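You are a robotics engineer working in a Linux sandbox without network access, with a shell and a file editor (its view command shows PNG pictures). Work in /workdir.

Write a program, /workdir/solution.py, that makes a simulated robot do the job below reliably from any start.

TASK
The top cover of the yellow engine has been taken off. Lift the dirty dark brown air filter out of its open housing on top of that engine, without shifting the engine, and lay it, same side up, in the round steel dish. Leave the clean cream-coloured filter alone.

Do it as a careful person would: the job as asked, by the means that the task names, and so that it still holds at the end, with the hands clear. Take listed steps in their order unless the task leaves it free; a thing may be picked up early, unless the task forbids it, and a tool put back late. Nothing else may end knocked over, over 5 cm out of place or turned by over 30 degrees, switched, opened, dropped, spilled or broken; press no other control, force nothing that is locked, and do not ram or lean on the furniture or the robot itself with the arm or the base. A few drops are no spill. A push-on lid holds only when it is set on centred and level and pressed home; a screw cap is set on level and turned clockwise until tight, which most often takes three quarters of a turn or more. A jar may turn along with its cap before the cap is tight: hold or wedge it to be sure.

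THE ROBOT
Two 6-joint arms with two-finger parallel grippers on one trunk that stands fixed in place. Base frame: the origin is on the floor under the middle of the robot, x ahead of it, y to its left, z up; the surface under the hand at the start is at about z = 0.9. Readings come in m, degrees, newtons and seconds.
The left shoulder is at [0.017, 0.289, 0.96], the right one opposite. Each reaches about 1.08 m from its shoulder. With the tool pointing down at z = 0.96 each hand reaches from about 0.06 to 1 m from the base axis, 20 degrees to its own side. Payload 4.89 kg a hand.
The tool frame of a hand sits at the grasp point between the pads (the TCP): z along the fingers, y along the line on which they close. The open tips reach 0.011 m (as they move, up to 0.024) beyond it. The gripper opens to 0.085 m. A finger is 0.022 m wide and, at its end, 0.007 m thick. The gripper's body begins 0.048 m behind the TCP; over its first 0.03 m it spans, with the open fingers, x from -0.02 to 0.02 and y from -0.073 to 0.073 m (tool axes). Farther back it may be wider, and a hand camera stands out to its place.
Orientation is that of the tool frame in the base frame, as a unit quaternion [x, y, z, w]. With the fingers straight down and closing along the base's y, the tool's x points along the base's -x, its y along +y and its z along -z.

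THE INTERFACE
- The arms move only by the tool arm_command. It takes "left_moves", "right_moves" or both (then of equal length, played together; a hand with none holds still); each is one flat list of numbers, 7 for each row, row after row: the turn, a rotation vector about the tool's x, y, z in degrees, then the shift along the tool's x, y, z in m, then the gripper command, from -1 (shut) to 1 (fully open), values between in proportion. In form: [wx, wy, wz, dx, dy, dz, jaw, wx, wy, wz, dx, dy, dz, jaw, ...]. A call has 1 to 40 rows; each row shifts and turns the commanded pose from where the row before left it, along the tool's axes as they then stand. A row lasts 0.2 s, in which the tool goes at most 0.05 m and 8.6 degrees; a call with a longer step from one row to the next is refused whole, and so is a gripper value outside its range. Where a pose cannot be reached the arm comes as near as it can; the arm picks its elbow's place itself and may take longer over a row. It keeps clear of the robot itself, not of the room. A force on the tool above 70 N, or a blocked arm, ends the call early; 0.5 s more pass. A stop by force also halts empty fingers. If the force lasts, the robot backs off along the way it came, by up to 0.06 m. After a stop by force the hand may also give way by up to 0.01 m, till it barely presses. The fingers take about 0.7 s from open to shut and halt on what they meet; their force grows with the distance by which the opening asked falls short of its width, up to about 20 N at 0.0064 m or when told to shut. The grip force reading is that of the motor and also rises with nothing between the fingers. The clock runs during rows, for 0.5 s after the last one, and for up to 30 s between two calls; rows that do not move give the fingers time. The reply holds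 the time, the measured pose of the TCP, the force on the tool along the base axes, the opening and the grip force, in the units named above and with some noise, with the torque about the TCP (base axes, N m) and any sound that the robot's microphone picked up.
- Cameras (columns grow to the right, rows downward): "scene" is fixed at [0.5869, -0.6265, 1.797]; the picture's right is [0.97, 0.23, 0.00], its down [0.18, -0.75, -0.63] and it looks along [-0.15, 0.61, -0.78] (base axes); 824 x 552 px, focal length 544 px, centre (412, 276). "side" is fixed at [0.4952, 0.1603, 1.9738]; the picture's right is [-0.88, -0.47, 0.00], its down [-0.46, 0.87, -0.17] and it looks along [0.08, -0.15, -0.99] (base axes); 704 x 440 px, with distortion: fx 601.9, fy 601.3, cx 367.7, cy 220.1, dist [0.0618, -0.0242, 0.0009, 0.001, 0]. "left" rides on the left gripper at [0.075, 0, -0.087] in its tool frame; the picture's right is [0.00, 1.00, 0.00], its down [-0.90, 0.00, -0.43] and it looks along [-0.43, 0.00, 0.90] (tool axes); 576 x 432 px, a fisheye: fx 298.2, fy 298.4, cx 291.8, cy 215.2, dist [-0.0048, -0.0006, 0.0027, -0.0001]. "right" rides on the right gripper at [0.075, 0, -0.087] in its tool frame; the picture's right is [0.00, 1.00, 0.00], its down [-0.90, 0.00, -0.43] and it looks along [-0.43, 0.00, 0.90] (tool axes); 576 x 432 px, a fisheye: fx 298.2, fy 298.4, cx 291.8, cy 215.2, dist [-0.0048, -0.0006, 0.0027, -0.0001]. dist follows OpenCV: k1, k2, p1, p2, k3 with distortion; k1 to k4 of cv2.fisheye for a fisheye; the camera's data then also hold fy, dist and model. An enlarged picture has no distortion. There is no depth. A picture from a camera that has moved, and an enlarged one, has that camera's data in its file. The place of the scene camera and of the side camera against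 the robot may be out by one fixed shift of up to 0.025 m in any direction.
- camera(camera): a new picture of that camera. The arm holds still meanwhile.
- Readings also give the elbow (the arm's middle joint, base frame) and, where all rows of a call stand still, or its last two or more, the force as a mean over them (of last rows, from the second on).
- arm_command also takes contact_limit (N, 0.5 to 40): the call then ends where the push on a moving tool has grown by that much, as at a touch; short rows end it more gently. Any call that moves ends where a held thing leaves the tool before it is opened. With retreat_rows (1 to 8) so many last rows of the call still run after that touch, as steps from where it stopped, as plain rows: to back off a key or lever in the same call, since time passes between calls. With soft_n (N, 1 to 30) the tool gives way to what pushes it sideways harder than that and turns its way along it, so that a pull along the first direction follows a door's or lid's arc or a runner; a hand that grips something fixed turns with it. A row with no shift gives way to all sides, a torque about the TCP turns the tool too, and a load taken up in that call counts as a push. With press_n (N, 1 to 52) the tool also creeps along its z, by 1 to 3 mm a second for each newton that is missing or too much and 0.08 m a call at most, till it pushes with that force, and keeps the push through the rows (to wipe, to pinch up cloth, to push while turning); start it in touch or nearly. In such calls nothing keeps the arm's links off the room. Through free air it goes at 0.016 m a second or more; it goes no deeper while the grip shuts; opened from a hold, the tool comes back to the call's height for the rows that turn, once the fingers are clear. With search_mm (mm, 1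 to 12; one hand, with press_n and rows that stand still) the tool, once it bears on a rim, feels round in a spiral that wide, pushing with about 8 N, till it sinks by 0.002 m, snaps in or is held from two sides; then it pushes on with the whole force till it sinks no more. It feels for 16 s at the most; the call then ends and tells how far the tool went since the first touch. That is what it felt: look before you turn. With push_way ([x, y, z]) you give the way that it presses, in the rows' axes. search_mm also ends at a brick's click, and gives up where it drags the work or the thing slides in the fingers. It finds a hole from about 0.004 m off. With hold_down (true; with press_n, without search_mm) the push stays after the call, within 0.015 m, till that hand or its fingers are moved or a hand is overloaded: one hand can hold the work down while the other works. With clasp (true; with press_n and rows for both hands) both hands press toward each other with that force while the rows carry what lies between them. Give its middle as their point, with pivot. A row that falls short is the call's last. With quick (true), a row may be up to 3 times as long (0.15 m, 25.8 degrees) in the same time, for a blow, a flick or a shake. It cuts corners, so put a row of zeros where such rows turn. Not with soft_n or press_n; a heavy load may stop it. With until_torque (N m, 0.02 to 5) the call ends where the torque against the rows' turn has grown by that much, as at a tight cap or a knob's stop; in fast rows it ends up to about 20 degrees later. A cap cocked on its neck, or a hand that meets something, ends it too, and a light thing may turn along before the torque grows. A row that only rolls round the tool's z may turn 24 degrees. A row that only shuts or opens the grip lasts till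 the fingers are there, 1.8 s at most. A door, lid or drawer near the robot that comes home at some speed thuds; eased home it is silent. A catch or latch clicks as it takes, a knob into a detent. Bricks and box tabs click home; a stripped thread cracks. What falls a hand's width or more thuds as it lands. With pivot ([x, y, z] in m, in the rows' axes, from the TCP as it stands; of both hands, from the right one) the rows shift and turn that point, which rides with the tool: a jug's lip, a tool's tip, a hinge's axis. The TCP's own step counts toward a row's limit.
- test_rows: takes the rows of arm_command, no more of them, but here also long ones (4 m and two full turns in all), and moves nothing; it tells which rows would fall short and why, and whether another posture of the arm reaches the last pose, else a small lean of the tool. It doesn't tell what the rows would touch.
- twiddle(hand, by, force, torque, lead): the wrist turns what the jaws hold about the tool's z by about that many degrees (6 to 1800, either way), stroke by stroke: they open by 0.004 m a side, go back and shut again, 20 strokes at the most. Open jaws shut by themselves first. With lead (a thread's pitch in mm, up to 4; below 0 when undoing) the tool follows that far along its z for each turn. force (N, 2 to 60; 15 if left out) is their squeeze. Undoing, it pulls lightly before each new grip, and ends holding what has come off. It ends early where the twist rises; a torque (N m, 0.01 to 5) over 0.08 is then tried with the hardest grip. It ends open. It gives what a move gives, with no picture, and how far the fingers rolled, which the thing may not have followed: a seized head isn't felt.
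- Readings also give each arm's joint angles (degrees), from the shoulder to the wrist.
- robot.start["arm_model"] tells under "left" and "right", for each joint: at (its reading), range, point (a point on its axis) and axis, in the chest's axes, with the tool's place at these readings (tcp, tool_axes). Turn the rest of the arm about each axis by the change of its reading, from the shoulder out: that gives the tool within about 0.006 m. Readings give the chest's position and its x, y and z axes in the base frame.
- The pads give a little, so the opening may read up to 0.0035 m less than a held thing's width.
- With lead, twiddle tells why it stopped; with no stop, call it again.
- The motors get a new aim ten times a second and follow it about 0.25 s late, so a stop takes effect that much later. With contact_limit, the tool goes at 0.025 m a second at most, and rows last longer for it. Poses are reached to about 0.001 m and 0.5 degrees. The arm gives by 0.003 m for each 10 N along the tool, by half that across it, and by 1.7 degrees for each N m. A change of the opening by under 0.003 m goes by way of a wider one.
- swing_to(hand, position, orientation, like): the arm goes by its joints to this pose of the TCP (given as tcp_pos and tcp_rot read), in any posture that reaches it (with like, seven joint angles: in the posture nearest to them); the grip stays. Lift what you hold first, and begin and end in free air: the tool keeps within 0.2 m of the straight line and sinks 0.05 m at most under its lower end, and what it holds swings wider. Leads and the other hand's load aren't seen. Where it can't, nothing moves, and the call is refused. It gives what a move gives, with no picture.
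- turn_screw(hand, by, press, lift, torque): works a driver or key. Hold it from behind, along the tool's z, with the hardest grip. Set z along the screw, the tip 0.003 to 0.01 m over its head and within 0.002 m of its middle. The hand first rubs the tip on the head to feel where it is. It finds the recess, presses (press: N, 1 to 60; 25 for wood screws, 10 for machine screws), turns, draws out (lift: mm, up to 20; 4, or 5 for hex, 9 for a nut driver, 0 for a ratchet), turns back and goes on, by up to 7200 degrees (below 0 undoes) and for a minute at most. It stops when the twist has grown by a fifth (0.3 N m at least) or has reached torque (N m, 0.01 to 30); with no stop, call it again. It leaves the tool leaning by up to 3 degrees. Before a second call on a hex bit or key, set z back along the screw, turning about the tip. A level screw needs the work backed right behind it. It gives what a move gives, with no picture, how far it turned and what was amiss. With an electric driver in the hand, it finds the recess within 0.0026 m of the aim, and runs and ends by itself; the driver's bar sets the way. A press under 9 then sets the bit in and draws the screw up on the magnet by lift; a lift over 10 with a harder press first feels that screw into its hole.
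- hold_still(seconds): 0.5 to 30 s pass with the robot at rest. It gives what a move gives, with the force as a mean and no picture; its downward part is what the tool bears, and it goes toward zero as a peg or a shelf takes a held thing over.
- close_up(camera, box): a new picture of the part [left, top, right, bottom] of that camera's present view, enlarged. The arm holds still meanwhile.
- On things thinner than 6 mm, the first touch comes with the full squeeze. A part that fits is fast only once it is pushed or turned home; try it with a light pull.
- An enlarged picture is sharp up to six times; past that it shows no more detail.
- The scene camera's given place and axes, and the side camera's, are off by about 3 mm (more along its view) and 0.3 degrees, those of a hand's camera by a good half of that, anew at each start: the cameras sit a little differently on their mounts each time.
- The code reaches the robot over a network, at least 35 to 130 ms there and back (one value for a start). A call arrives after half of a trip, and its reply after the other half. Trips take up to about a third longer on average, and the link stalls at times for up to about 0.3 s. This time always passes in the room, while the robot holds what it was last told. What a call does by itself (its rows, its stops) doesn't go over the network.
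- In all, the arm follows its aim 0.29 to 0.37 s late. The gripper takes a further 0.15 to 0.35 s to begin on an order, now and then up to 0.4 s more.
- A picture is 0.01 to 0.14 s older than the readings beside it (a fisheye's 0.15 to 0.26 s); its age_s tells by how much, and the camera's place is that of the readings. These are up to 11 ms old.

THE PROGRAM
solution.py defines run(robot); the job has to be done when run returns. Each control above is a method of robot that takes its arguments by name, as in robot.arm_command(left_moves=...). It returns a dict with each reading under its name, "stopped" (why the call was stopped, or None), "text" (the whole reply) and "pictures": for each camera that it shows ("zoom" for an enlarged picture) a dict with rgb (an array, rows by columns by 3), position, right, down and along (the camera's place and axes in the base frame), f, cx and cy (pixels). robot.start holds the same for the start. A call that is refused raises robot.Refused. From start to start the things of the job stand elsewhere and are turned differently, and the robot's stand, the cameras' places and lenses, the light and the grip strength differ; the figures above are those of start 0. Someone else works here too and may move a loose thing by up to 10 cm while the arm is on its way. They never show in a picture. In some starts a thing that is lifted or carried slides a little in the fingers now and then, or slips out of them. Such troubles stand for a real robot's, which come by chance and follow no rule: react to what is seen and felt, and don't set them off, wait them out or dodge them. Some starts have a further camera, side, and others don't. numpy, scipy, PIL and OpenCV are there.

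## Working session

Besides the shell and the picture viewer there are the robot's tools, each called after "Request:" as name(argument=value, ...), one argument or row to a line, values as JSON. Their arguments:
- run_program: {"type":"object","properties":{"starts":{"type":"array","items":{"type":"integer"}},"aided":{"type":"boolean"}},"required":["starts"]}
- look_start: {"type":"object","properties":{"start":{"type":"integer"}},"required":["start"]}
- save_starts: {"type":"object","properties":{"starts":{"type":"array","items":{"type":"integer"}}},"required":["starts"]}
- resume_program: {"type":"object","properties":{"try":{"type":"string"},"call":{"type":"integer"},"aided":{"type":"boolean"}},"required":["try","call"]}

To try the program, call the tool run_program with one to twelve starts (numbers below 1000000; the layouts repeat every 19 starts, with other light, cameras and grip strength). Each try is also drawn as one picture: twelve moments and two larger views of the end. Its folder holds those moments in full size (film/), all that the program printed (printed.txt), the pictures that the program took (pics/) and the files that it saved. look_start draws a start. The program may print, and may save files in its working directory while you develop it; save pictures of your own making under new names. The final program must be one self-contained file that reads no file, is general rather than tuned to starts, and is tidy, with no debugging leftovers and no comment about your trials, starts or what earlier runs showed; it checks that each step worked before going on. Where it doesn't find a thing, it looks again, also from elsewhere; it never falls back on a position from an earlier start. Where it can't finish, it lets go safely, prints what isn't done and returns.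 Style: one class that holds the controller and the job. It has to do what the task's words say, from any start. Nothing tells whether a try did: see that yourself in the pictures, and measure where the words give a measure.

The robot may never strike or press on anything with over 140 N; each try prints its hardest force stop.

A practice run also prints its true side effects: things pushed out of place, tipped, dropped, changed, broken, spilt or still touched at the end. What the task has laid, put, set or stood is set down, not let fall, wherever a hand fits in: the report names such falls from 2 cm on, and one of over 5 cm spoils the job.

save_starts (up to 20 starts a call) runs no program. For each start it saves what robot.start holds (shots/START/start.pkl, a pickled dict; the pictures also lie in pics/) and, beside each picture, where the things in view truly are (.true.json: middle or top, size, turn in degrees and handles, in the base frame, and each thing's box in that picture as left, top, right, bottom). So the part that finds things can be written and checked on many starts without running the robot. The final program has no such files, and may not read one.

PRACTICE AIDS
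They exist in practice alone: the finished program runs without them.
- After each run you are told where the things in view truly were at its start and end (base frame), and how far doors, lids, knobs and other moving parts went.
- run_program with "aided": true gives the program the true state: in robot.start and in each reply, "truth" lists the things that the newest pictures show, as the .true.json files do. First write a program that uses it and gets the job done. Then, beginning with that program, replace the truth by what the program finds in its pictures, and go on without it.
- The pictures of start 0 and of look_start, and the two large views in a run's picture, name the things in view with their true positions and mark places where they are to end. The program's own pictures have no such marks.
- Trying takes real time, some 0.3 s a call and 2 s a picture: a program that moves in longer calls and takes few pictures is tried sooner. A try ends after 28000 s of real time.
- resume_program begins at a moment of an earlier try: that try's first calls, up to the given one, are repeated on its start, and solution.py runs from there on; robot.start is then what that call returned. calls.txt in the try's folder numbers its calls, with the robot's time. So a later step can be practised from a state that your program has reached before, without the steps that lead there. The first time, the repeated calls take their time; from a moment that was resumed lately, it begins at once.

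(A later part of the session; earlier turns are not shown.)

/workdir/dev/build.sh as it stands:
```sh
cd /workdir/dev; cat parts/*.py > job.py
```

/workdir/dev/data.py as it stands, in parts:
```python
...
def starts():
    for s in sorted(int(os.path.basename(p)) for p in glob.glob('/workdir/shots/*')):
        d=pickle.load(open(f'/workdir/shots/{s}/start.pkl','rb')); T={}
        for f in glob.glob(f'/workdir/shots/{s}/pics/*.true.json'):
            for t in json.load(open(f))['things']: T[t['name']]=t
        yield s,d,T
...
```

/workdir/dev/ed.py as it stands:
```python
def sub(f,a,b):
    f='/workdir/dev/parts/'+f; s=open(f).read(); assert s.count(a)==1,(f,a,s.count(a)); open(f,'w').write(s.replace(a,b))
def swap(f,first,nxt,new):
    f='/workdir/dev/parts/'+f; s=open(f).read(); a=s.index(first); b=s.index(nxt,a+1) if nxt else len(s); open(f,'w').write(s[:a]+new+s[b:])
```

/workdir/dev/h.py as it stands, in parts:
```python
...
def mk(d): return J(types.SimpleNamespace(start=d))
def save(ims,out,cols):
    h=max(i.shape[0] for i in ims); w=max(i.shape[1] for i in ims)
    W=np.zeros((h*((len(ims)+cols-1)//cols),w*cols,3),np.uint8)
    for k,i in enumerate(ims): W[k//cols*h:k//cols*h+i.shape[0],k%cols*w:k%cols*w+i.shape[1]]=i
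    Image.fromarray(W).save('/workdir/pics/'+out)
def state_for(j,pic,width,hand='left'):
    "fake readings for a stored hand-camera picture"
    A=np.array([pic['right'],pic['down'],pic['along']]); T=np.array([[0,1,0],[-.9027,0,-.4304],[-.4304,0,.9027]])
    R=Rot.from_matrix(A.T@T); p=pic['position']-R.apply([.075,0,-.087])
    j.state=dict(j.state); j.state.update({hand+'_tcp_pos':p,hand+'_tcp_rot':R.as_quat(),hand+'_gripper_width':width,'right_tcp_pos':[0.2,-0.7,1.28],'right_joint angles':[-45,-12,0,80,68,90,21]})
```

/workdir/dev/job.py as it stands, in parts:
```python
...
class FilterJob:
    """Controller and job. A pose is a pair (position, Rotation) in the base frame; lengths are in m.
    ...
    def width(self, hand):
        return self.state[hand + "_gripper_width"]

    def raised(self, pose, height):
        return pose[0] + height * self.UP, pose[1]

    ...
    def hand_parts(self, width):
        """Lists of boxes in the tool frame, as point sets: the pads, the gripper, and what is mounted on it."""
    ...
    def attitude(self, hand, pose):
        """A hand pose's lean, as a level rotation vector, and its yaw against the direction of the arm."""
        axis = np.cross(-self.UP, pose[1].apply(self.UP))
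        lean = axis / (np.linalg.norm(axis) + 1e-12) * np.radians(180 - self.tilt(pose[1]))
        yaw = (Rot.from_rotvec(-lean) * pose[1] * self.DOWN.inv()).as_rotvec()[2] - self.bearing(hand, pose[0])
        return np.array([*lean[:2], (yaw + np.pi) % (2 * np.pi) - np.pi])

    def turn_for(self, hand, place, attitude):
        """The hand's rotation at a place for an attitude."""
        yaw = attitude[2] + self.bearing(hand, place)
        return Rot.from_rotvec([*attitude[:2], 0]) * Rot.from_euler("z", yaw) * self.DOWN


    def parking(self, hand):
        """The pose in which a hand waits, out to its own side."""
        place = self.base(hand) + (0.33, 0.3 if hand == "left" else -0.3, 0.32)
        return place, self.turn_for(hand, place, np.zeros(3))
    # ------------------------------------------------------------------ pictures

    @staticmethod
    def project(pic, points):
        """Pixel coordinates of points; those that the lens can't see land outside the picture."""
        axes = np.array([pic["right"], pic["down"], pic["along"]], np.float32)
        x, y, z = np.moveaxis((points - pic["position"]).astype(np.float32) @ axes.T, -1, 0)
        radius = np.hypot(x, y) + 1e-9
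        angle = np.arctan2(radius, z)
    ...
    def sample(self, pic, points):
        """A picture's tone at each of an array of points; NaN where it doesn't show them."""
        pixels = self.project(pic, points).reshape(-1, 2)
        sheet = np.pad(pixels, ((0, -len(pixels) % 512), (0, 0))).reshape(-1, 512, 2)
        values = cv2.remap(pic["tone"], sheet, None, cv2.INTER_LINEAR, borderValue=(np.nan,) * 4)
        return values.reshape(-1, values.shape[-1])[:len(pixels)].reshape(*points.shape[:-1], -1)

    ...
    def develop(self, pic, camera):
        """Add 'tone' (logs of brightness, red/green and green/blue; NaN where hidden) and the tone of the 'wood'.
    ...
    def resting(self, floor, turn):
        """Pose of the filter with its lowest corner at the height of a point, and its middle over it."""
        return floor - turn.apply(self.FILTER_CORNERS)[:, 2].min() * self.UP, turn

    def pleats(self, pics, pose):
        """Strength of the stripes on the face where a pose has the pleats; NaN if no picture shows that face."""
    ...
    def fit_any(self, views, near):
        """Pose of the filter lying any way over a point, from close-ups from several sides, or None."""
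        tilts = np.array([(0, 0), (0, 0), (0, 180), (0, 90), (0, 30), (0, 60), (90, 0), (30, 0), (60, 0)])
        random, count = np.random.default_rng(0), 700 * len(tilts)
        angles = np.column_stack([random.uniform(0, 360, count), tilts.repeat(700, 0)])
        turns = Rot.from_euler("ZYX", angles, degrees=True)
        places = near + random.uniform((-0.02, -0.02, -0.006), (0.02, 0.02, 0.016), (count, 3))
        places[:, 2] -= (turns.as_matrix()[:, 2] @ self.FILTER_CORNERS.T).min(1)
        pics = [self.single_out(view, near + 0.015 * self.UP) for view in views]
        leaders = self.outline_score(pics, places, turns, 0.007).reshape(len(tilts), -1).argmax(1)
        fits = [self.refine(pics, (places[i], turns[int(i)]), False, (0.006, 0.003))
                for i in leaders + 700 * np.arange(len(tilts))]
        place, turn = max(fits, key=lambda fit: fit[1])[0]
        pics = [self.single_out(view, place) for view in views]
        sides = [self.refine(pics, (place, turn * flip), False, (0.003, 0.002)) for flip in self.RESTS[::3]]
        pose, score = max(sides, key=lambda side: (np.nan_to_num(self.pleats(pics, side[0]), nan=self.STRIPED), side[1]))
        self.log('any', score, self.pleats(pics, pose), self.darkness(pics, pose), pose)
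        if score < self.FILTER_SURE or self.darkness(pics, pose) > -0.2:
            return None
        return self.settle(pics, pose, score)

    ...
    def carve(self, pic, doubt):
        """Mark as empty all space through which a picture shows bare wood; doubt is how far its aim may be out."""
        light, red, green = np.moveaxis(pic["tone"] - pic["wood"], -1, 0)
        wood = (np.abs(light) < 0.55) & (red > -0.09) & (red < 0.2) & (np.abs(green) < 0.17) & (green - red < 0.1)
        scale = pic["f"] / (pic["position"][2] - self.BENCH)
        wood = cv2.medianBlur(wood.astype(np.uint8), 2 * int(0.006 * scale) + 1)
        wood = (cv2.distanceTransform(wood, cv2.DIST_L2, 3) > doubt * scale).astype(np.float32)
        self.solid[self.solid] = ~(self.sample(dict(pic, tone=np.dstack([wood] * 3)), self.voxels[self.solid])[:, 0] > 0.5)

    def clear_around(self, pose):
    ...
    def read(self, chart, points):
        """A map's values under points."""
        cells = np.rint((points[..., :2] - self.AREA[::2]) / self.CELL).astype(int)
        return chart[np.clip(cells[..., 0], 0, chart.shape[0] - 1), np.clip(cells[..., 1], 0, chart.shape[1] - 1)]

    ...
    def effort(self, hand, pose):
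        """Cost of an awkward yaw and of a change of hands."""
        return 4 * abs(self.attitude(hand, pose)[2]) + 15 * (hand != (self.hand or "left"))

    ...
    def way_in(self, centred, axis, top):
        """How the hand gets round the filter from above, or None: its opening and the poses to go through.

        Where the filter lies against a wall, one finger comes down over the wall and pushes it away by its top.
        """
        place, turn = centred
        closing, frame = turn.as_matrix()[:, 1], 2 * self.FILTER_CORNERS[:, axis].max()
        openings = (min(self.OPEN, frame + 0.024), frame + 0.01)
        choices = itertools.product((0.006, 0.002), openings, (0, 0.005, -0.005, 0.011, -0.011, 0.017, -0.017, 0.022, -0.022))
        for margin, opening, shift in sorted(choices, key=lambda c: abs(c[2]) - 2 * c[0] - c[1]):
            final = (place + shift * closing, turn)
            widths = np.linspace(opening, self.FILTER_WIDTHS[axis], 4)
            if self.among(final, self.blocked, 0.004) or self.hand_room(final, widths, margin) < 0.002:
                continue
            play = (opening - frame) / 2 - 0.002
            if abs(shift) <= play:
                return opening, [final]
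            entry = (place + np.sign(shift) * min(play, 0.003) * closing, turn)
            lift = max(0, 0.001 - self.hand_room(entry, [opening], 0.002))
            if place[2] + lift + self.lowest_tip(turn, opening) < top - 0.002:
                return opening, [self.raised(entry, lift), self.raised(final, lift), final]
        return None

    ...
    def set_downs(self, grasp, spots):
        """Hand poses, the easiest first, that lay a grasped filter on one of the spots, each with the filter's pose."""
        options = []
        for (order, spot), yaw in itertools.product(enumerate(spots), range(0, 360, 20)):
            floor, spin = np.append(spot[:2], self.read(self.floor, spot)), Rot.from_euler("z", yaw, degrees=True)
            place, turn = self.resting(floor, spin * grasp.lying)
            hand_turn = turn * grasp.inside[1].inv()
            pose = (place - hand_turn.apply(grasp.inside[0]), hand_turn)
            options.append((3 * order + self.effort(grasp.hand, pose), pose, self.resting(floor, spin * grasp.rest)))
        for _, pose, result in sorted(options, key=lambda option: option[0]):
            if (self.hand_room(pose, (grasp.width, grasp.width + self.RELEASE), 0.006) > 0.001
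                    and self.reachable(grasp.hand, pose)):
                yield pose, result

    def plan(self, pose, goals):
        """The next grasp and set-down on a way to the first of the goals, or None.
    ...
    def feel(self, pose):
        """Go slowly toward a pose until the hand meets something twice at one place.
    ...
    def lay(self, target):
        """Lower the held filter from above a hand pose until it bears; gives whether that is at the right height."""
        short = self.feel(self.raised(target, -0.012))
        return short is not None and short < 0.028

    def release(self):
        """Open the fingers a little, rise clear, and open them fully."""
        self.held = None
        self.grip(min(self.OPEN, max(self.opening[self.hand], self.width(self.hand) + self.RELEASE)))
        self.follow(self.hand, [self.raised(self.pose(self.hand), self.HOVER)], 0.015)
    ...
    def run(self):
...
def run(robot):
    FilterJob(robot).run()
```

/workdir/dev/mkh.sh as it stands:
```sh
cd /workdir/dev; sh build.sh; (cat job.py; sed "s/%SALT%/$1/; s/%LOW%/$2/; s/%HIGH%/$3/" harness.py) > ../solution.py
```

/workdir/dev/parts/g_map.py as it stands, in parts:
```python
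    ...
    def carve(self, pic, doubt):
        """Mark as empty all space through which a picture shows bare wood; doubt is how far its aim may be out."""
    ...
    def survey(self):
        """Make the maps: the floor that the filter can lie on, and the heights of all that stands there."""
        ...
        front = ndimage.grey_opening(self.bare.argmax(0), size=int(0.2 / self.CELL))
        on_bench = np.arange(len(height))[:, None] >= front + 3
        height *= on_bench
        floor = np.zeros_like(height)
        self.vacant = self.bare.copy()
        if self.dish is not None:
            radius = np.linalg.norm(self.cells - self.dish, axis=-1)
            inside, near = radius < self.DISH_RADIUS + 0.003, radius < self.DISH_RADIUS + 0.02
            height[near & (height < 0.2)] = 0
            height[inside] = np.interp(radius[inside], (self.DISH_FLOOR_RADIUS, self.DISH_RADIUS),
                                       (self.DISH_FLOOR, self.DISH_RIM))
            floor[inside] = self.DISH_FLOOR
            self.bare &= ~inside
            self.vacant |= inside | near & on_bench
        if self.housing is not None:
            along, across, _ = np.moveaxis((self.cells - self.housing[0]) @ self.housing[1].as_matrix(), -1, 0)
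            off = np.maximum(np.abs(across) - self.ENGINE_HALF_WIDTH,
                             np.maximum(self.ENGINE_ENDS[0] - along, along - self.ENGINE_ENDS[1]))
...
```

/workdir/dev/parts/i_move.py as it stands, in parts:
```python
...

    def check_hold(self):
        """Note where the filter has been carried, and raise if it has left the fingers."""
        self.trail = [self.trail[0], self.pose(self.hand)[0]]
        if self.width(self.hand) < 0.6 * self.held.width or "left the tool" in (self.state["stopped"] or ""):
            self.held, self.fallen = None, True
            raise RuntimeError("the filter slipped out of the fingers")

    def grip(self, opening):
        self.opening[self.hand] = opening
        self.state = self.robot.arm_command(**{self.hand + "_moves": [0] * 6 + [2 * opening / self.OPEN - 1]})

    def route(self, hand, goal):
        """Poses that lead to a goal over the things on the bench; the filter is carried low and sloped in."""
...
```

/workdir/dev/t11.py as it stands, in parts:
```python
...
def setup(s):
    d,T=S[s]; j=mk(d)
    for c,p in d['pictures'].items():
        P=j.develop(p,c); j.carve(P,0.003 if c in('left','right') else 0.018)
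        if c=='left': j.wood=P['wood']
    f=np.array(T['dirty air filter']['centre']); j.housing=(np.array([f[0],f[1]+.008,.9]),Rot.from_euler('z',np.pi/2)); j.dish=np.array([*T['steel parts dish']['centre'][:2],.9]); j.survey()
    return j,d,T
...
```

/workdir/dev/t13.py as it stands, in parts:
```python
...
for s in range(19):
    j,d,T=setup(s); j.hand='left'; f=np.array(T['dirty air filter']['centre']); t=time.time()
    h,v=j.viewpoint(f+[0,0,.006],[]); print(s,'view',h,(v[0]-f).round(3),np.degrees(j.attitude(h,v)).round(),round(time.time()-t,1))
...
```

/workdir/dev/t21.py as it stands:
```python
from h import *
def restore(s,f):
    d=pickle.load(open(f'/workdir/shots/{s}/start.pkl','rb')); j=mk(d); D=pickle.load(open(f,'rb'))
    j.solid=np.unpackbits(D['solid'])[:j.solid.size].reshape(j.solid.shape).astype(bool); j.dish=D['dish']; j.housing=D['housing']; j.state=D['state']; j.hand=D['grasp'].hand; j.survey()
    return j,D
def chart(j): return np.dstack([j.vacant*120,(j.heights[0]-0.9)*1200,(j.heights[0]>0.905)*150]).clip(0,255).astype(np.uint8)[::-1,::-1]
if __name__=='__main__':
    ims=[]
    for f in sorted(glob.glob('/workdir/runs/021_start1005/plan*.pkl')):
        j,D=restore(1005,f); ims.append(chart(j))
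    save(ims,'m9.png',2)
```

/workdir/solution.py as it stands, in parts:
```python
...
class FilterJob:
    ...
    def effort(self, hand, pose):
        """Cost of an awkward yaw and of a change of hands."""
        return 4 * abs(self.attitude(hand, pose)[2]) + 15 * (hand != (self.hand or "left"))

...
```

View /workdir/pics/m9.png

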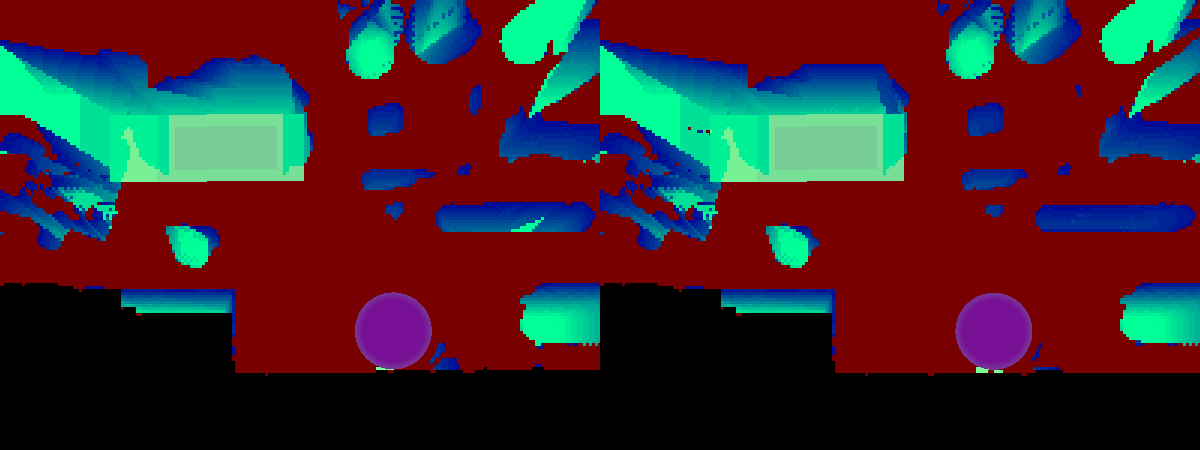

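```bash
cd /workdir/dev; cat t13.py; python3 - <<'E'
from ed import *
sub('g_map.py','''            height[near & (height < 0.2)] = 0
''','''            # Where no line of sight ends on wood, as between the dish and the bench's edge, slivers stay standing.
            height[inside | near & (height < 0.2)] = 0
            height = np.minimum(height, np.maximum(ndimage.grey_opening(height, size=13), 0.03))
''')
swap('i_move.py','    def check_hold(','    def grip(','''    def check_hold(self):
        """Note where the filter has been carried, and raise if it has left the fingers."""
        self.trail = [self.trail[-1], self.pose(self.hand)[0]]
        if self.width(self.hand) < 0.6 * self.held.width or "left the tool" in (self.state["stopped"] or ""):
            self.held, self.fallen = None, True
            raise RuntimeError("the filter slipped out of the fingers")

''')
E
sh build.sh; cat > t22.py <<'E'
from h import *
from t21 import chart
import itertools
a,b=int(sys.argv[1]),int(sys.argv[2]); ims=[]
for s,d,T in itertools.islice(starts(),a,b):
    j=mk(d); J.hand_parts.cache_clear()
    for c,p in d['pictures'].items():
        if c!='side' or s%2: j.carve(j.develop(p,c),0.003 if c in j.opening else 0.018)
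    f=np.array(T['dirty air filter']['centre']); j.dish=np.array([*T['steel parts dish']['centre'][:2],0.9]); j.housing=(np.array([f[0]-.001,f[1]+.008,.9]),Rot.from_euler('z',90,degrees=True)); j.survey(); j.hand='left'
    pose=(f,Rot.from_euler('z',90,degrees=True)); P=j.plan(pose,[(j.RESTS[0],[j.dish])])
    if not P: print(s,'no plan'); continue
    g,t,_=P; j.hand=g.hand; j.held=g; j.state=dict(j.state); up=j.raised(g.poses[-1],.03); j.state.update({g.hand+'_tcp_pos':up[0],g.hand+'_tcp_rot':up[1].as_quat(),g.hand+'_gripper_width':.064})
    r=np.array([p for p,_ in j.route(g.hand,j.raised(t,j.HOVER))]); dd=np.linalg.norm((r-j.dish)[:,:2],axis=1)
    over=r[dd<.075,2].max()-t[0][2]; att=np.degrees(j.attitude(g.hand,t)).round()
    flag=g.hand!='left' or abs(att).max()>45 or over>.085 or r[:,2].max()>1.15
    if flag:
        print(s,j.dish[:2],g.hand,att,'over dish',over.round(3),'top',r[:,2].max().round(3))
        im=chart(j).copy()
        for p in r: cv2.circle(im,(int((.6-p[1])/.002),int((1.05-p[0])/.002)),2,(255,255,255),-1)
        cv2.putText(im,str(s),(5,440),0,1,(255,255,255),2); ims.append(cv2.resize(im,None,fx=.6,fy=.6))
if ims: save(ims[:12],f'm9_{a}.png',4)
E
export OMP_NUM_THREADS=1 OPENBLAS_NUM_THREADS=1; (timeout 500 python3 t22.py 0 60 > o1.txt 2>&1 &); timeout 500 python3 t22.py 60 120 > o2.txt 2>&1; sleep 15; cat o1.txt o2.txt
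```

```text
from t11 import *
for s in range(19):
    j,d,T=setup(s); j.hand='left'; f=np.array(T['dirty air filter']['centre']); t=time.time()
    h,v=j.viewpoint(f+[0,0,.006],[]); print(s,'view',h,(v[0]-f).round(3),np.degrees(j.attitude(h,v)).round(),round(time.time()-t,1))
    for dy,dx,yaw in ((0,0,90),)+(((.075,.01,90),(-.055,-.01,100),(0.0,0,20)) if s%6==0 else ()):
        t=time.time(); sp=j.bare_spots(); p=j.plan((f+[dx,dy,0],Rot.from_euler('z',yaw,degrees=True)),[(j.RESTS[0],[j.dish])]+[(r,sp) for r in j.RESTS])
        print(round(time.time()-t,1),dy,end=''); j.logplan(*p) if p else print(' none')
4 [0.544 0.044] left [ 0. -0.  8.] over dish 0.12 top 1.13
6 [ 0.584 -0.01 ] left [ 0. -0.  9.] over dish 0.087 top 1.13
1011 [0.544 0.044] left [ 0. -0.  8.] over dish 0.12 top 1.13
1013 [ 0.584 -0.01 ] left [ 0. -0.  9.] over dish 0.087 top 1.13
1030 [0.544 0.044] left [ 0. -0.  8.] over dish 0.12 top 1.13
1032 [ 0.584 -0.01 ] left [ 0. -0.  9.] over dish 0.087 top 1.13
1049 [0.544 0.044] left [ 0. -0.  8.] over dish 0.12 top 1.13
1051 [ 0.584 -0.01 ] left [ 0. -0.  9.] over dish 0.087 top 1.13
1068 [0.544 0.044] left [ 0. -0.  8.] over dish 0.12 top 1.13
1070 [ 0.584 -0.01 ] left [ 0. -0.  9.] over dish 0.087 top 1.13
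1087 [0.544 0.044] left [ 0. -0.  8.] over dish 0.12 top 1.13
1089 [ 0.584 -0.01 ] left [ 0. -0.  9.] over dish 0.087 top 1.13
1096 [ 0.454 -0.187] left [ 0. -0.  7.] over dish 0.078 top 1.163
```

```bash
cd /workdir/dev; python3 - <<'E'
from ed import *
sub('j_job.py','''        short = self.feel(self.raised(target, -0.012))
        return short''','''        try:
            short = self.feel(self.raised(target, -0.012))
        except RuntimeError:
            # A filter that has slid to the finger tips comes out of them as it touches down.
            self.laid = "force" in (self.state["stopped"] or "") and self.pose(self.hand)[0][2] < target[0][2] + 0.022
            raise
        return short''')
sub('h_plan.py','''            options.append((3 * order + self.effort(grasp.hand, pose), pose, self.resting(floor, spin * grasp.rest)))
''','''            swing = abs(self.attitude(grasp.hand, pose)[2] - self.attitude(grasp.hand, grasp.poses[-1])[2])
            cost = 3 * order + 5 * swing + self.effort(grasp.hand, pose)
            options.append((cost, pose, self.resting(floor, spin * grasp.rest)))
''')
sub('h_plan.py','''        choices = itertools.product((0.006, 0.002), openings, (0, 0.005, -0.005, 0.011, -0.011, 0.017, -0.017, 0.022, -0.022))
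''','''        shifts = (0, 0.005, -0.005, 0.011, -0.011, 0.017, -0.017, 0.022, -0.022)
        choices = itertools.product((0.006, 0.002), openings, shifts)
''')
sub('g_map.py','''        self.solid[self.solid] = ~(self.sample(dict(pic, tone=np.dstack([wood] * 3)), self.voxels[self.solid])[:, 0] > 0.5)
''','''        empty = self.sample(dict(pic, tone=np.dstack([wood] * 3)), self.voxels[self.solid])[:, 0] > 0.5
        self.solid[self.solid] = ~empty
''')
sub('f_filter.py','''        pose, score = max(sides, key=lambda side: (np.nan_to_num(self.pleats(pics, side[0]), nan=self.STRIPED), side[1]))
''','''        pose, score = max(sides, key=lambda fit: (np.nan_to_num(self.pleats(pics, fit[0]), nan=self.STRIPED), fit[1]))
''')
sub('c_geo.py','''* self.DOWN


    def parking''','''* self.DOWN

    def parking''')
E
for f in parts/[a-i]*.py; do python3 - $f <<'E'
import sys
s=open(sys.argv[1]).read().rstrip('\n')+'\n\n'; open(sys.argv[1],'w').write(s)
E
done
cat > clean.py <<'E'
import re,glob
s=''.join(open(f).read() for f in sorted(glob.glob('/workdir/dev/parts/[a-j]_*.py')))
s=''.join(l for l in s.splitlines(True) if not re.match(r'\s*self\.(log|logplan|trace|note)\(',l))
s=s.rstrip('\n')+'\n\n\ndef run(robot):\n    FilterJob(robot).run()\n'
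open('/workdir/dev/final.py','w').write(s)
print(len(s.splitlines()),'lines; long:',[i+1 for i,l in enumerate(s.splitlines()) if len(l)>120], 'triple blanks', s.count('\n\n\n'))
E
sh build.sh; python3 clean.py; python3 -m pyflakes final.py 2>&1 | head; python3 -m py_compile final.py; cp job.py ../solution.py
```

```text
1063 lines; long: [] triple blanks 2
python3.13: No module named pyflakes
```

Request:
run_program(
  starts=[1005,200,201,202,203,204,205,206],
)

```text
start 1005: the program ran to its end; ended at 39 s after 22 calls; force stops 0; side effects: none; picture: runs/022_start1005/film.png
truly, at the start (base frame, m): dirty air filter middle [0.757, 0.14, 1.081], turned -90.0 degrees; steel parts dish middle [0.386, -0.188, 0.921], turned -45.0 degrees; spray button middle [0.551, 0.217, 1.102], slid to -0.0 (shut 0.0, open 0.003); penetrating oil spray middle [0.551, 0.217, 0.998], turned -28.0 degrees; small washer middle [0.712, 0.331, 1.09], turned -90.0 degrees; steel shim plate middle [0.711, 0.329, 1.087], turned -90.0 degrees; small washer middle [0.715, 0.352, 1.09], turned -90.0 degrees; yellow two-stroke engine middle [0.758, 0.186, 0.999], turned -90.0 degrees; nylon door glide middle [0.63, -0.185, 0.916], turned -90.0 degrees
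truly, at the end (base frame, m): dirty air filter middle [0.388, -0.189, 0.924], turned -141.0 degrees; steel parts dish middle [0.386, -0.188, 0.921], turned -45.0 degrees; nylon door glide middle [0.63, -0.185, 0.916], turned -90.0 degrees; large flat screwdriver middle [0.697, -0.253, 0.914], turned -86.0 degrees; bent rail middle [0.613, -0.43, 0.91], turned to 18.0 degrees (shut -30.0, open 28.0); air filter cover middle [0.42, -0.6, 0.927], turned -90.0 degrees; pinched door track middle [0.615, -0.43, 0.908], turned -90.0 degrees; bent rail middle [0.594, -0.81, 0.91], turned to -16.0 degrees (shut -30.0, open 28.0); spray button middle [0.551, 0.217, 1.102], slid to -0.0 (shut 0.0, open 0.003); spread door track middle [0.6, -0.81, 0.908], turned -90.0 degrees; penetrating oil spray middle [0.551, 0.217, 0.998], turned -28.0 degrees
truly, parts that move: spray button slides from 0 (shut) to 3 (open) mm: -0 at the start, -0 to -0 on the way, -0 at the end; bent rail turns from -30 (shut) to 28 (open) degrees: -16 at the start, -16 to -16 on the way, -16 at the end; flywheel turns from 0 (shut) to 360 (open) degrees: -0 at the start, -0 to -0 on the way, -0 at the end; bent rail turns from -30 (shut) to 28 (open) degrees: 18 at the start, 18 to 18 on the way, 18 at the end; bent rail turns from -30 (shut) to 28 (open) degrees: -16 at the start, -16 to -16 on the way, -16 at the end
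Done: the dirty filter lies in the dish, pleats up.

start 200: the program ran to its end; ended at 41 s after 23 calls; force stops 0; side effects: none; picture: runs/022_start200/film.png
truly, at the start (base frame, m): dirty air filter middle [0.757, 0.19, 1.081], turned -90.0 degrees; steel parts dish middle [0.431, -0.029, 0.921], turned 112.0 degrees; spray button middle [0.551, 0.267, 1.102], slid to -0.0 (shut 0.0, open 0.003); penetrating oil spray middle [0.551, 0.267, 0.998], turned -28.0 degrees; nylon door glide middle [0.63, -0.135, 0.916], turned -90.0 degrees
truly, at the end (base frame, m): dirty air filter middle [0.43, -0.031, 0.924], turned -140.0 degrees; steel parts dish middle [0.431, -0.029, 0.921], turned 112.0 degrees; nylon door glide middle [0.63, -0.135, 0.916], turned -90.0 degrees; spray button middle [0.551, 0.267, 1.102], slid to -0.0 (shut 0.0, open 0.003); penetrating oil spray middle [0.551, 0.267, 0.998], turned -28.0 degrees; large flat screwdriver middle [0.697, -0.203, 0.914], turned -86.0 degrees; air filter cover middle [0.42, -0.55, 0.927], turned -90.0 degrees; yellow two-stroke engine middle [0.758, 0.236, 0.999], turned -90.0 degrees; clean air filter middle [0.81, -0.12, 0.91], turned -85.0 degrees; bent rail middle [0.594, -0.76, 0.91], turned to -16.0 degrees (shut -30.0, open 28.0); spread door track middle [0.6, -0.76, 0.908], turned -90.0 degrees; bent rail middle [0.613, -0.38, 0.91], turned to 18.0 degrees (shut -30.0, open 28.0); pinched door track middle [0.615, -0.38, 0.908], turned -90.0 degrees; flywheel middle [0.831, 0.17, 0.98], turned to -0.0 degrees (shut 0.0, open 360.0)
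truly, parts that move: spray button slides from 0 (shut) to 3 (open) mm: -0 at the start, -0 to -0 on the way, -0 at the end; bent rail turns from -30 (shut) to 28 (open) degrees: -16 at the start, -16 to -16 on the way, -16 at the end; flywheel turns from 0 (shut) to 360 (open) degrees: -0 at the start, -0 to -0 on the way, -0 at the end; bent rail turns from -30 (shut) to 28 (open) degrees: 18 at the start, 18 to 18 on the way, 18 at the end; bent rail turns from -30 (shut) to 28 (open) degrees: -16 at the start, -16 to -16 on the way, -16 at the end
Done: the dirty filter lies in the dish, pleats up.

start 201: the program ran to its end; ended at 48 s after 32 calls; force stops 0; side effects: none; picture: runs/022_start201/film.png
truly, at the start (base frame, m): dirty air filter middle [0.807, 0.19, 1.081], turned -90.0 degrees; steel parts dish middle [0.506, -0.005, 0.921], turned 6.0 degrees; spray button middle [0.601, 0.266, 1.102], slid to -0.0 (shut 0.0, open 0.003); penetrating oil spray middle [0.601, 0.266, 0.998], turned -28.0 degrees
truly, at the end (base frame, m): dirty air filter middle [0.505, -0.003, 0.924], turned -120.0 degrees; steel parts dish middle [0.506, -0.005, 0.921], turned 6.0 degrees; nylon door glide middle [0.68, -0.135, 0.916], turned -90.0 degrees; large flat screwdriver middle [0.747, -0.203, 0.914], turned -86.0 degrees; spray button middle [0.601, 0.266, 1.102], slid to -0.0 (shut 0.0, open 0.003); penetrating oil spray middle [0.601, 0.266, 0.998], turned -28.0 degrees; yellow two-stroke engine middle [0.808, 0.236, 0.999], turned -90.0 degrees; clean air filter middle [0.86, -0.12, 0.91], turned -85.0 degrees; air filter cover middle [0.47, -0.55, 0.927], turned -90.0 degrees; bent rail middle [0.663, -0.38, 0.91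], turned to 18.0 degrees (shut -30.0, open 28.0); pinched door track middle [0.665, -0.38, 0.908], turned -90.0 degrees; flywheel middle [0.881, 0.17, 0.98], turned to -0.0 degrees (shut 0.0, open 360.0)
truly, parts that move: spray button slides from 0 (shut) to 3 (open) mm: -0 at the start, -0 to -0 on the way, -0 at the end; flywheel turns from 0 (shut) to 360 (open) degrees: -0 at the start, -0 to -0 on the way, -0 at the end; bent rail turns from -30 (shut) to 28 (open) degrees: 18 at the start, 18 to 18 on the way, 18 at the end
Looking again: the filter isn't where it was
Done: the dirty filter lies in the dish, pleats up.

start 202: the program ran to its end; ended at 45 s after 29 calls; force stops 0; side effects: none; picture: runs/022_start202/film.png
truly, at the start (base frame, m): dirty air filter middle [0.707, 0.19, 1.081], turned -90.0 degrees; steel parts dish middle [0.329, -0.101, 0.921], turned 152.0 degrees; spray button middle [0.501, 0.267, 1.102], slid to -0.0 (shut 0.0, open 0.003); penetrating oil spray middle [0.501, 0.267, 0.998], turned -28.0 degrees; nylon door glide middle [0.58, -0.135, 0.916], turned -90.0 degrees; small washer middle [0.662, 0.381, 1.09], turned -90.0 degrees; steel shim plate middle [0.661, 0.379, 1.087], turned -90.0 degrees; small washer middle [0.665, 0.402, 1.09], turned -90.0 degrees
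truly, at the end (base frame, m): dirty air filter middle [0.331, -0.098, 0.924], turned -140.0 degrees; steel parts dish middle [0.329, -0.101, 0.921], turned 152.0 degrees; nylon door glide middle [0.58, -0.135, 0.916], turned -90.0 degrees; large flat screwdriver middle [0.647, -0.203, 0.914], turned -86.0 degrees; air filter cover middle [0.37, -0.55, 0.927], turned -90.0 degrees; spray button middle [0.501, 0.267, 1.102], slid to -0.0 (shut 0.0, open 0.003); bent rail middle [0.544, -0.76, 0.91], turned to -16.0 degrees (shut -30.0, open 28.0); bent rail middle [0.563, -0.38, 0.91], turned to 18.0 degrees (shut -30.0, open 28.0); pinched door track middle [0.565, -0.38, 0.908], turned -90.0 degrees; spread door track middle [0.55, -0.76, 0.908], turned -90.0 degrees; penetrating oil spray middle [0.501, 0.267, 0.998], turned -28.0 degrees
truly, parts that move: spray button slides from 0 (shut) to 3 (open) mm: -0 at the start, -0 to -0 on the way, -0 at the end; bent rail turns from -30 (shut) to 28 (open) degrees: -16 at the start, -16 to -16 on the way, -16 at the end; flywheel turns from 0 (shut) to 360 (open) degrees: -0 at the start, -0 to -0 on the way, -0 at the end; bent rail turns from -30 (shut) to 28 (open) degrees: 18 at the start, 18 to 18 on the way, 18 at the end; bent rail turns from -30 (shut) to 28 (open) degrees: -16 at the start, -16 to -16 on the way, -16 at the end
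Looking again: the filter isn't where it was
Done: the dirty filter lies in the dish, pleats up.

start 203: the program ran to its end; ended at 41 s after 23 calls; force stops 0; side effects: none; picture: runs/022_start203/film.png
truly, at the start (base frame, m): dirty air filter middle [0.807, 0.19, 1.081], turned -90.0 degrees; steel parts dish middle [0.454, -0.187, 0.921], turned -99.0 degrees; spray button middle [0.601, 0.266, 1.102], slid to -0.0 (shut 0.0, open 0.003); penetrating oil spray middle [0.601, 0.266, 0.998], turned -28.0 degrees
truly, at the end (base frame, m): dirty air filter middle [0.451, -0.186, 0.924], turned -140.0 degrees; steel parts dish middle [0.454, -0.187, 0.921], turned -99.0 degrees; nylon door glide middle [0.68, -0.135, 0.916], turned -90.0 degrees; bent rail middle [0.663, -0.38, 0.91], turned to 18.0 degrees (shut -30.0, open 28.0); pinched door track middle [0.665, -0.38, 0.908], turned -90.0 degrees; large flat screwdriver middle [0.747, -0.203, 0.914], turned -86.0 degrees; air filter cover middle [0.47, -0.55, 0.927], turned -90.0 degrees; hammer middle [0.8, -0.499, 0.916], turned 82.0 degrees; clean air filter middle [0.86, -0.12, 0.91], turned -85.0 degrees
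truly, parts that move: spray button slides from 0 (shut) to 3 (open) mm: -0 at the start, -0 to -0 on the way, -0 at the end; flywheel turns from 0 (shut) to 360 (open) degrees: -0 at the start, -0 to -0 on the way, 0 at the end; bent rail turns from -30 (shut) to 28 (open) degrees: 18 at the start, 18 to 18 on the way, 18 at the end
Done: the dirty filter lies in the dish, pleats up.

start 204: the program ran to its end; ended at 41 s after 23 calls; force stops 0; side effects: none; picture: runs/022_start204/film.png
truly, at the start (base frame, m): dirty air filter middle [0.757, 0.14, 1.081], turned -90.0 degrees; steel parts dish middle [0.47, -0.206, 0.921], turned -86.0 degrees; brass slug middle [0.569, 0.493, 0.914], turned -106.0 degrees; flange nut middle [0.601, 0.64, 0.905], turned -90.0 degrees; fuel cap middle [0.617, 0.942, 1.117], turned -100.0 degrees
truly, at the end (base frame, m): dirty air filter middle [0.47, -0.208, 0.924], turned -140.0 degrees; steel parts dish middle [0.47, -0.206, 0.921], turned -86.0 degrees; nylon door glide middle [0.63, -0.185, 0.916], turned -90.0 degrees; large flat screwdriver middle [0.697, -0.253, 0.914], turned -86.0 degrees; bent rail middle [0.613, -0.43, 0.91], turned to 18.0 degrees (shut -30.0, open 28.0); pinched door track middle [0.615, -0.43, 0.908], turned -90.0 degrees; air filter cover middle [0.42, -0.6, 0.927], turned -90.0 degrees; clean air filter middle [0.81, -0.17, 0.91], turned -85.0 degrees; hammer middle [0.75, -0.549, 0.916], turned 82.0 degrees; new spark plug middle [0.843, -0.35, 0.91], turned -90.0 degrees; bent rail middle [0.594, -0.81, 0.91], turned to -16.0 degrees (shut -30.0, open 28.0); spread door track middle [0.6, -0.81, 0.908], turned -90.0 degrees
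truly, parts that move: bent rail turns from -30 (shut) to 28 (open) degrees: -16 at the start, -16 to -16 on the way, -16 at the end; flywheel turns from 0 (shut) to 360 (open) degrees: -0 at the start, -0 to -0 on the way, 0 at the end; spray button slides from 0 (shut) to 3 (open) mm: -0 at the start, -0 to -0 on the way, -0 at the end; bent rail turns from -30 (shut) to 28 (open) degrees: 18 at the start, 18 to 18 on the way, 18 at the end; bent rail turns from -30 (shut) to 28 (open) degrees: -16 at the start, -16 to -16 on the way, -16 at the end
Done: the dirty filter lies in the dish, pleats up.

start 205: the program ran to its end; ended at 42 s after 23 calls; force stops 0; side effects: none; picture: runs/022_start205/film.png
truly, at the start (base frame, m): dirty air filter middle [0.807, 0.19, 1.081], turned -90.0 degrees; steel parts dish middle [0.509, -0.168, 0.921], turned -167.0 degrees; spray button middle [0.601, 0.267, 1.102], slid to -0.0 (shut 0.0, open 0.003); penetrating oil spray middle [0.601, 0.267, 0.998], turned -28.0 degrees; small washer middle [0.762, 0.381, 1.09], turned -90.0 degrees; steel shim plate middle [0.761, 0.379, 1.087], turned -90.0 degrees; small washer middle [0.765, 0.402, 1.09], turned -90.0 degrees
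truly, at the end (base frame, m): dirty air filter middle [0.507, -0.171, 0.924], turned -140.0 degrees; steel parts dish middle [0.509, -0.168, 0.921], turned -167.0 degrees; nylon door glide middle [0.68, -0.135, 0.916], turned -90.0 degrees; large flat screwdriver middle [0.747, -0.202, 0.914], turned -86.0 degrees; bent rail middle [0.663, -0.38, 0.91], turned to 18.0 degrees (shut -30.0, open 28.0); pinched door track middle [0.665, -0.38, 0.908], turned -90.0 degrees; clean air filter middle [0.86, -0.12, 0.91], turned -85.0 degrees; air filter cover middle [0.47, -0.55, 0.927], turned -90.0 degrees; hammer middle [0.8, -0.499, 0.916], turned 82.0 degrees; new spark plug middle [0.893, -0.3, 0.91], turned -90.0 degrees; bent rail middle [0.644, -0.76, 0.91], turned to -16.0 degrees (shut -30.0, open 28.0)
truly, parts that move: spray button slides from 0 (shut) to 3 (open) mm: -0 at the start, -0 to -0 on the way, -0 at the end; bent rail turns from -30 (shut) to 28 (open) degrees: -16 at the start, -16 to -16 on the way, -16 at the end; flywheel turns from 0 (shut) to 360 (open) degrees: -0 at the start, -0 to -0 on the way, -0 at the end; bent rail turns from -30 (shut) to 28 (open) degrees: 18 at the start, 18 to 18 on the way, 18 at the end; bent rail turns from -30 (shut) to 28 (open) degrees: -16 at the start, -16 to -16 on the way, -16 at the end
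Done: the dirty filter lies in the dish, pleats up.

start 206: the program ran to its end; ended at 42 s after 25 calls; force stops 0; side effects: none; picture: runs/022_start206/film.png
truly, at the start (base frame, m): dirty air filter middle [0.757, 0.24, 1.081], turned -90.0 degrees; steel parts dish middle [0.454, -0.248, 0.921], turned 165.0 degrees; spray button middle [0.551, 0.317, 1.102], slid to -0.0 (shut 0.0, open 0.003); brass slug middle [0.569, 0.593, 0.914], turned -106.0 degrees; small washer middle [0.715, 0.452, 1.09], turned -90.0 degrees; steel shim plate middle [0.711, 0.429, 1.087], turned -90.0 degrees; small washer middle [0.712, 0.431, 1.09], turned -90.0 degrees; bent rail middle [0.613, -0.33, 0.91], turned to 18.0 degrees (shut -30.0, open 28.0); nylon door glide middle [0.63, -0.085, 0.916], turned -90.0 degrees; pinched door track middle [0.615, -0.33, 0.908], turned -90.0 degrees; flange nut middle [0.601, 0.74, 0.905], turned -90.0 degrees; penetrating oil spray middle [0.551, 0.317, 0.998], turned -28.0 degrees; engine side cover middle [0.684, 0.561, 0.919], turned -15.0 degrees; air filter cover middle [0.42, -0.5, 0.927], turned -90.0 degrees; flange nut middle [0.632, 0.755, 0.905], turned -65.0 degrees; large flat screwdriver middle [0.697, -0.153, 0.914], turned -86.0 degrees
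truly, at the end (base frame, m): dirty air filter middle [0.453, -0.244, 0.924], turned -140.0 degrees; steel parts dish middle [0.454, -0.248, 0.921], turned 165.0 degrees; bent rail middle [0.613, -0.33, 0.91], turned to 18.0 degrees (shut -30.0, open 28.0); pinched door track middle [0.615, -0.33, 0.908], turned -90.0 degrees; nylon door glide middle [0.63, -0.085, 0.916], turned -90.0 degrees; air filter cover middle [0.42, -0.5, 0.927], turned -90.0 degrees; large flat screwdriver middle [0.697, -0.153, 0.914], turned -86.0 degrees; hammer middle [0.75, -0.449, 0.916], turned 82.0 degrees; new spark plug middle [0.843, -0.25, 0.91], turned -90.0 degrees; bent rail middle [0.594, -0.71, 0.91], turned to -16.0 degrees (shut -30.0, open 28.0); clean air filter middle [0.81, -0.07, 0.91], turned -85.0 degrees; spread door track middle [0.6, -0.71, 0.908], turned -90.0 degrees
truly, parts that move: spray button slides from 0 (shut) to 3 (open) mm: -0 at the start, -0 to -0 on the way, -0 at the end; bent rail turns from -30 (shut) to 28 (open) degrees: 18 at the start, -16 to 18 on the way, -16 at the end; flywheel turns from 0 (shut) to 360 (open) degrees: -0 at the start, -0 to -0 on the way, -0 at the end; bent rail turns from -30 (shut) to 28 (open) degrees: 18 at the start, 18 to 18 on the way, 18 at the end; bent rail turns from -30 (shut) to 28 (open) degrees: -16 at the start, -16 to -16 on the way, -16 at the end
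Done: the dirty filter lies in the dish, pleats up.
```

```bash
cd /workdir/dev; sh mkh.sh 7 0.35 0.8; sed -i 's/15 \* (hand != (self.hand or "left"))/40 * (hand != (self.hand or "right"))/' ../solution.py; grep -n 'or "right"' ../solution.py
```

```text
644:        return 4 * abs(self.attitude(hand, pose)[2]) + 40 * (hand != (self.hand or "right"))
```

Request:
run_program(
  starts=[41,1073,1019],
  aided=true,
)

```text
start 41: the program ran to its end; ended at 122 s after 66 calls; force stops 0; side effects: none; picture: runs/023_start41/film.png
truly, at the start (base frame, m): dirty air filter middle [0.707, 0.19, 1.081], turned -90.0 degrees; steel parts dish middle [0.33, 0.003, 0.921], turned -61.0 degrees; spray button middle [0.501, 0.267, 1.102], slid to -0.0 (shut 0.0, open 0.003); nylon door glide middle [0.58, -0.135, 0.916], turned -90.0 degrees; penetrating oil spray middle [0.501, 0.267, 0.998], turned -28.0 degrees; small washer middle [0.662, 0.381, 1.09], turned -90.0 degrees; steel shim plate middle [0.661, 0.379, 1.087], turned -90.0 degrees; small washer middle [0.665, 0.402, 1.09], turned -90.0 degrees; large flat screwdriver middle [0.647, -0.203, 0.914], turned -86.0 degrees
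truly, at the end (base frame, m): dirty air filter middle [0.334, 0.003, 0.924], turned -61.0 degrees; steel parts dish middle [0.33, 0.003, 0.921], turned -61.0 degrees; spray button middle [0.501, 0.267, 1.102], slid to -0.0 (shut 0.0, open 0.003); penetrating oil spray middle [0.501, 0.267, 0.998], turned -28.0 degrees; nylon door glide middle [0.58, -0.135, 0.916], turned -90.0 degrees; fuel cap middle [0.567, 0.992, 1.117], turned -100.0 degrees; large flat screwdriver middle [0.647, -0.203, 0.914], turned -86.0 degrees; flange nut middle [0.551, 0.69, 0.905], turned -90.0 degrees; yellow two-stroke engine middle [0.708, 0.236, 0.999], turned -90.0 degrees; flange nut middle [0.582, 0.705, 0.905], turned -65.0 degrees; brass slug middle [0.519, 0.543, 0.914], turned -106.0 degrees; combination spanner middle [0.6, 0.691, 0.904], turned 28.0 degrees
truly, parts that move: spray button slides from 0 (shut) to 3 (open) mm: -0 at the start, -0 to -0 on the way, -0 at the end; flywheel turns from 0 (shut) to 360 (open) degrees: -0 at the start, -0 to -0 on the way, 0 at the end; bent rail turns from -30 (shut) to 28 (open) degrees: 18 at the start, 18 to 18 on the way, 18 at the end
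Looking again: the filter slipped out of the fingers
Looking again: the filter slipped out of the fingers
Done: the dirty filter lies in the dish, pleats up.

start 1073: the program ran to its end; ended at 89 s after 44 calls; force stops 0; side effects: none; picture: runs/023_start1073/film.png
truly, at the start (base frame, m): dirty air filter middle [0.757, 0.14, 1.081], turned -90.0 degrees; steel parts dish middle [0.433, -0.09, 0.921], turned 153.0 degrees; spray button middle [0.551, 0.217, 1.102], slid to -0.0 (shut 0.0, open 0.003); penetrating oil spray middle [0.551, 0.217, 0.998], turned -28.0 degrees; small washer middle [0.712, 0.331, 1.09], turned -90.0 degrees; steel shim plate middle [0.711, 0.329, 1.087], turned -90.0 degrees; small washer middle [0.715, 0.352, 1.09], turned -90.0 degrees; nylon door glide middle [0.63, -0.185, 0.916], turned -90.0 degrees; large flat screwdriver middle [0.697, -0.253, 0.914], turned -86.0 degrees; yellow two-stroke engine middle [0.758, 0.186, 0.999], turned -90.0 degrees
truly, at the end (base frame, m): dirty air filter middle [0.438, -0.091, 0.924], turned -80.0 degrees; steel parts dish middle [0.433, -0.09, 0.921], turned 153.0 degrees; nylon door glide middle [0.63, -0.185, 0.916], turned -90.0 degrees; spray button middle [0.551, 0.217, 1.102], slid to -0.0 (shut 0.0, open 0.003); penetrating oil spray middle [0.551, 0.217, 0.998], turned -28.0 degrees; large flat screwdriver middle [0.697, -0.253, 0.914], turned -86.0 degrees; fuel cap middle [0.617, 0.942, 1.117], turned -100.0 degrees; yellow two-stroke engine middle [0.758, 0.186, 0.999], turned -90.0 degrees; clean air filter middle [0.81, -0.17, 0.91], turned -85.0 degrees; flywheel middle [0.831, 0.12, 0.98], turned to 0.0 degrees (shut 0.0, open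 360.0); flange nut middle [0.601, 0.64, 0.905], turned -90.0 degrees; bent rail middle [0.613, -0.43, 0.91], turned to 18.0 degrees (shut -30.0, open 28.0); pinched door track middle [0.615, -0.43, 0.908], turned -90.0 degrees; flange nut middle [0.632, 0.655, 0.905], turned -65.0 degrees
truly, parts that move: spray button slides from 0 (shut) to 3 (open) mm: -0 at the start, -0 to -0 on the way, -0 at the end; flywheel turns from 0 (shut) to 360 (open) degrees: -0 at the start, -0 to -0 on the way, 0 at the end; bent rail turns from -30 (shut) to 28 (open) degrees: 18 at the start, 18 to 18 on the way, 18 at the end
Looking again: the filter slipped out of the fingers
Done: the dirty filter lies in the dish, pleats up.

start 1019: the program ran to its end; ended at 217 s after 103 calls; force stops 0; side effects: none; picture: runs/023_start1019/film.png
truly, at the start (base frame, m): dirty air filter middle [0.707, 0.19, 1.081], turned -90.0 degrees; steel parts dish middle [0.329, -0.101, 0.921], turned 152.0 degrees; spray button middle [0.501, 0.267, 1.102], slid to -0.0 (shut 0.0, open 0.003); penetrating oil spray middle [0.501, 0.267, 0.998], turned -28.0 degrees; small washer middle [0.662, 0.381, 1.09], turned -90.0 degrees; steel shim plate middle [0.661, 0.379, 1.087], turned -90.0 degrees; small washer middle [0.665, 0.402, 1.09], turned -90.0 degrees; yellow two-stroke engine middle [0.708, 0.236, 0.999], turned -90.0 degrees; nylon door glide middle [0.58, -0.135, 0.916], turned -90.0 degrees; large flat screwdriver middle [0.647, -0.202, 0.914], turned -86.0 degrees; timber block middle [0.719, 0.34, 0.954], turned -90.0 degrees; flywheel middle [0.781, 0.17, 0.98], turned to -0.0 degrees (shut 0.0, open 360.0)
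truly, at the end (base frame, m): dirty air filter middle [0.331, -0.101, 0.924], turned -80.0 degrees; steel parts dish middle [0.329, -0.101, 0.921], turned 152.0 degrees; nylon door glide middle [0.58, -0.135, 0.916], turned -90.0 degrees; large flat screwdriver middle [0.647, -0.202, 0.914], turned -86.0 degrees; fuel cap middle [0.567, 0.992, 1.117], turned -100.0 degrees; spray button middle [0.501, 0.267, 1.102], slid to -0.0 (shut 0.0, open 0.003); bent rail middle [0.563, -0.38, 0.91], turned to 18.0 degrees (shut -30.0, open 28.0); flange nut middle [0.551, 0.69, 0.905], turned -90.0 degrees; pinched door track middle [0.565, -0.38, 0.908], turned -90.0 degrees; penetrating oil spray middle [0.501, 0.267, 0.998], turned -28.0 degrees; flange nut middle [0.582, 0.705, 0.905], turned -65.0 degrees; brass slug middle [0.519, 0.543, 0.914], turned -106.0 degrees; combination spanner middle [0.599, 0.692, 0.904], turned 28.0 degrees
truly, parts that move: spray button slides from 0 (shut) to 3 (open) mm: -0 at the start, -0 to -0 on the way, -0 at the end; flywheel turns from 0 (shut) to 360 (open) degrees: -0 at the start, -0 to -0 on the way, -0 at the end; bent rail turns from -30 (shut) to 28 (open) degrees: 18 at the start, 18 to 18 on the way, 18 at the end
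Looking again: the fingers didn't shut on the filter's sides
Looking again: the filter slipped out of the fingers
Done: the dirty filter lies in the dish, pleats up.
```

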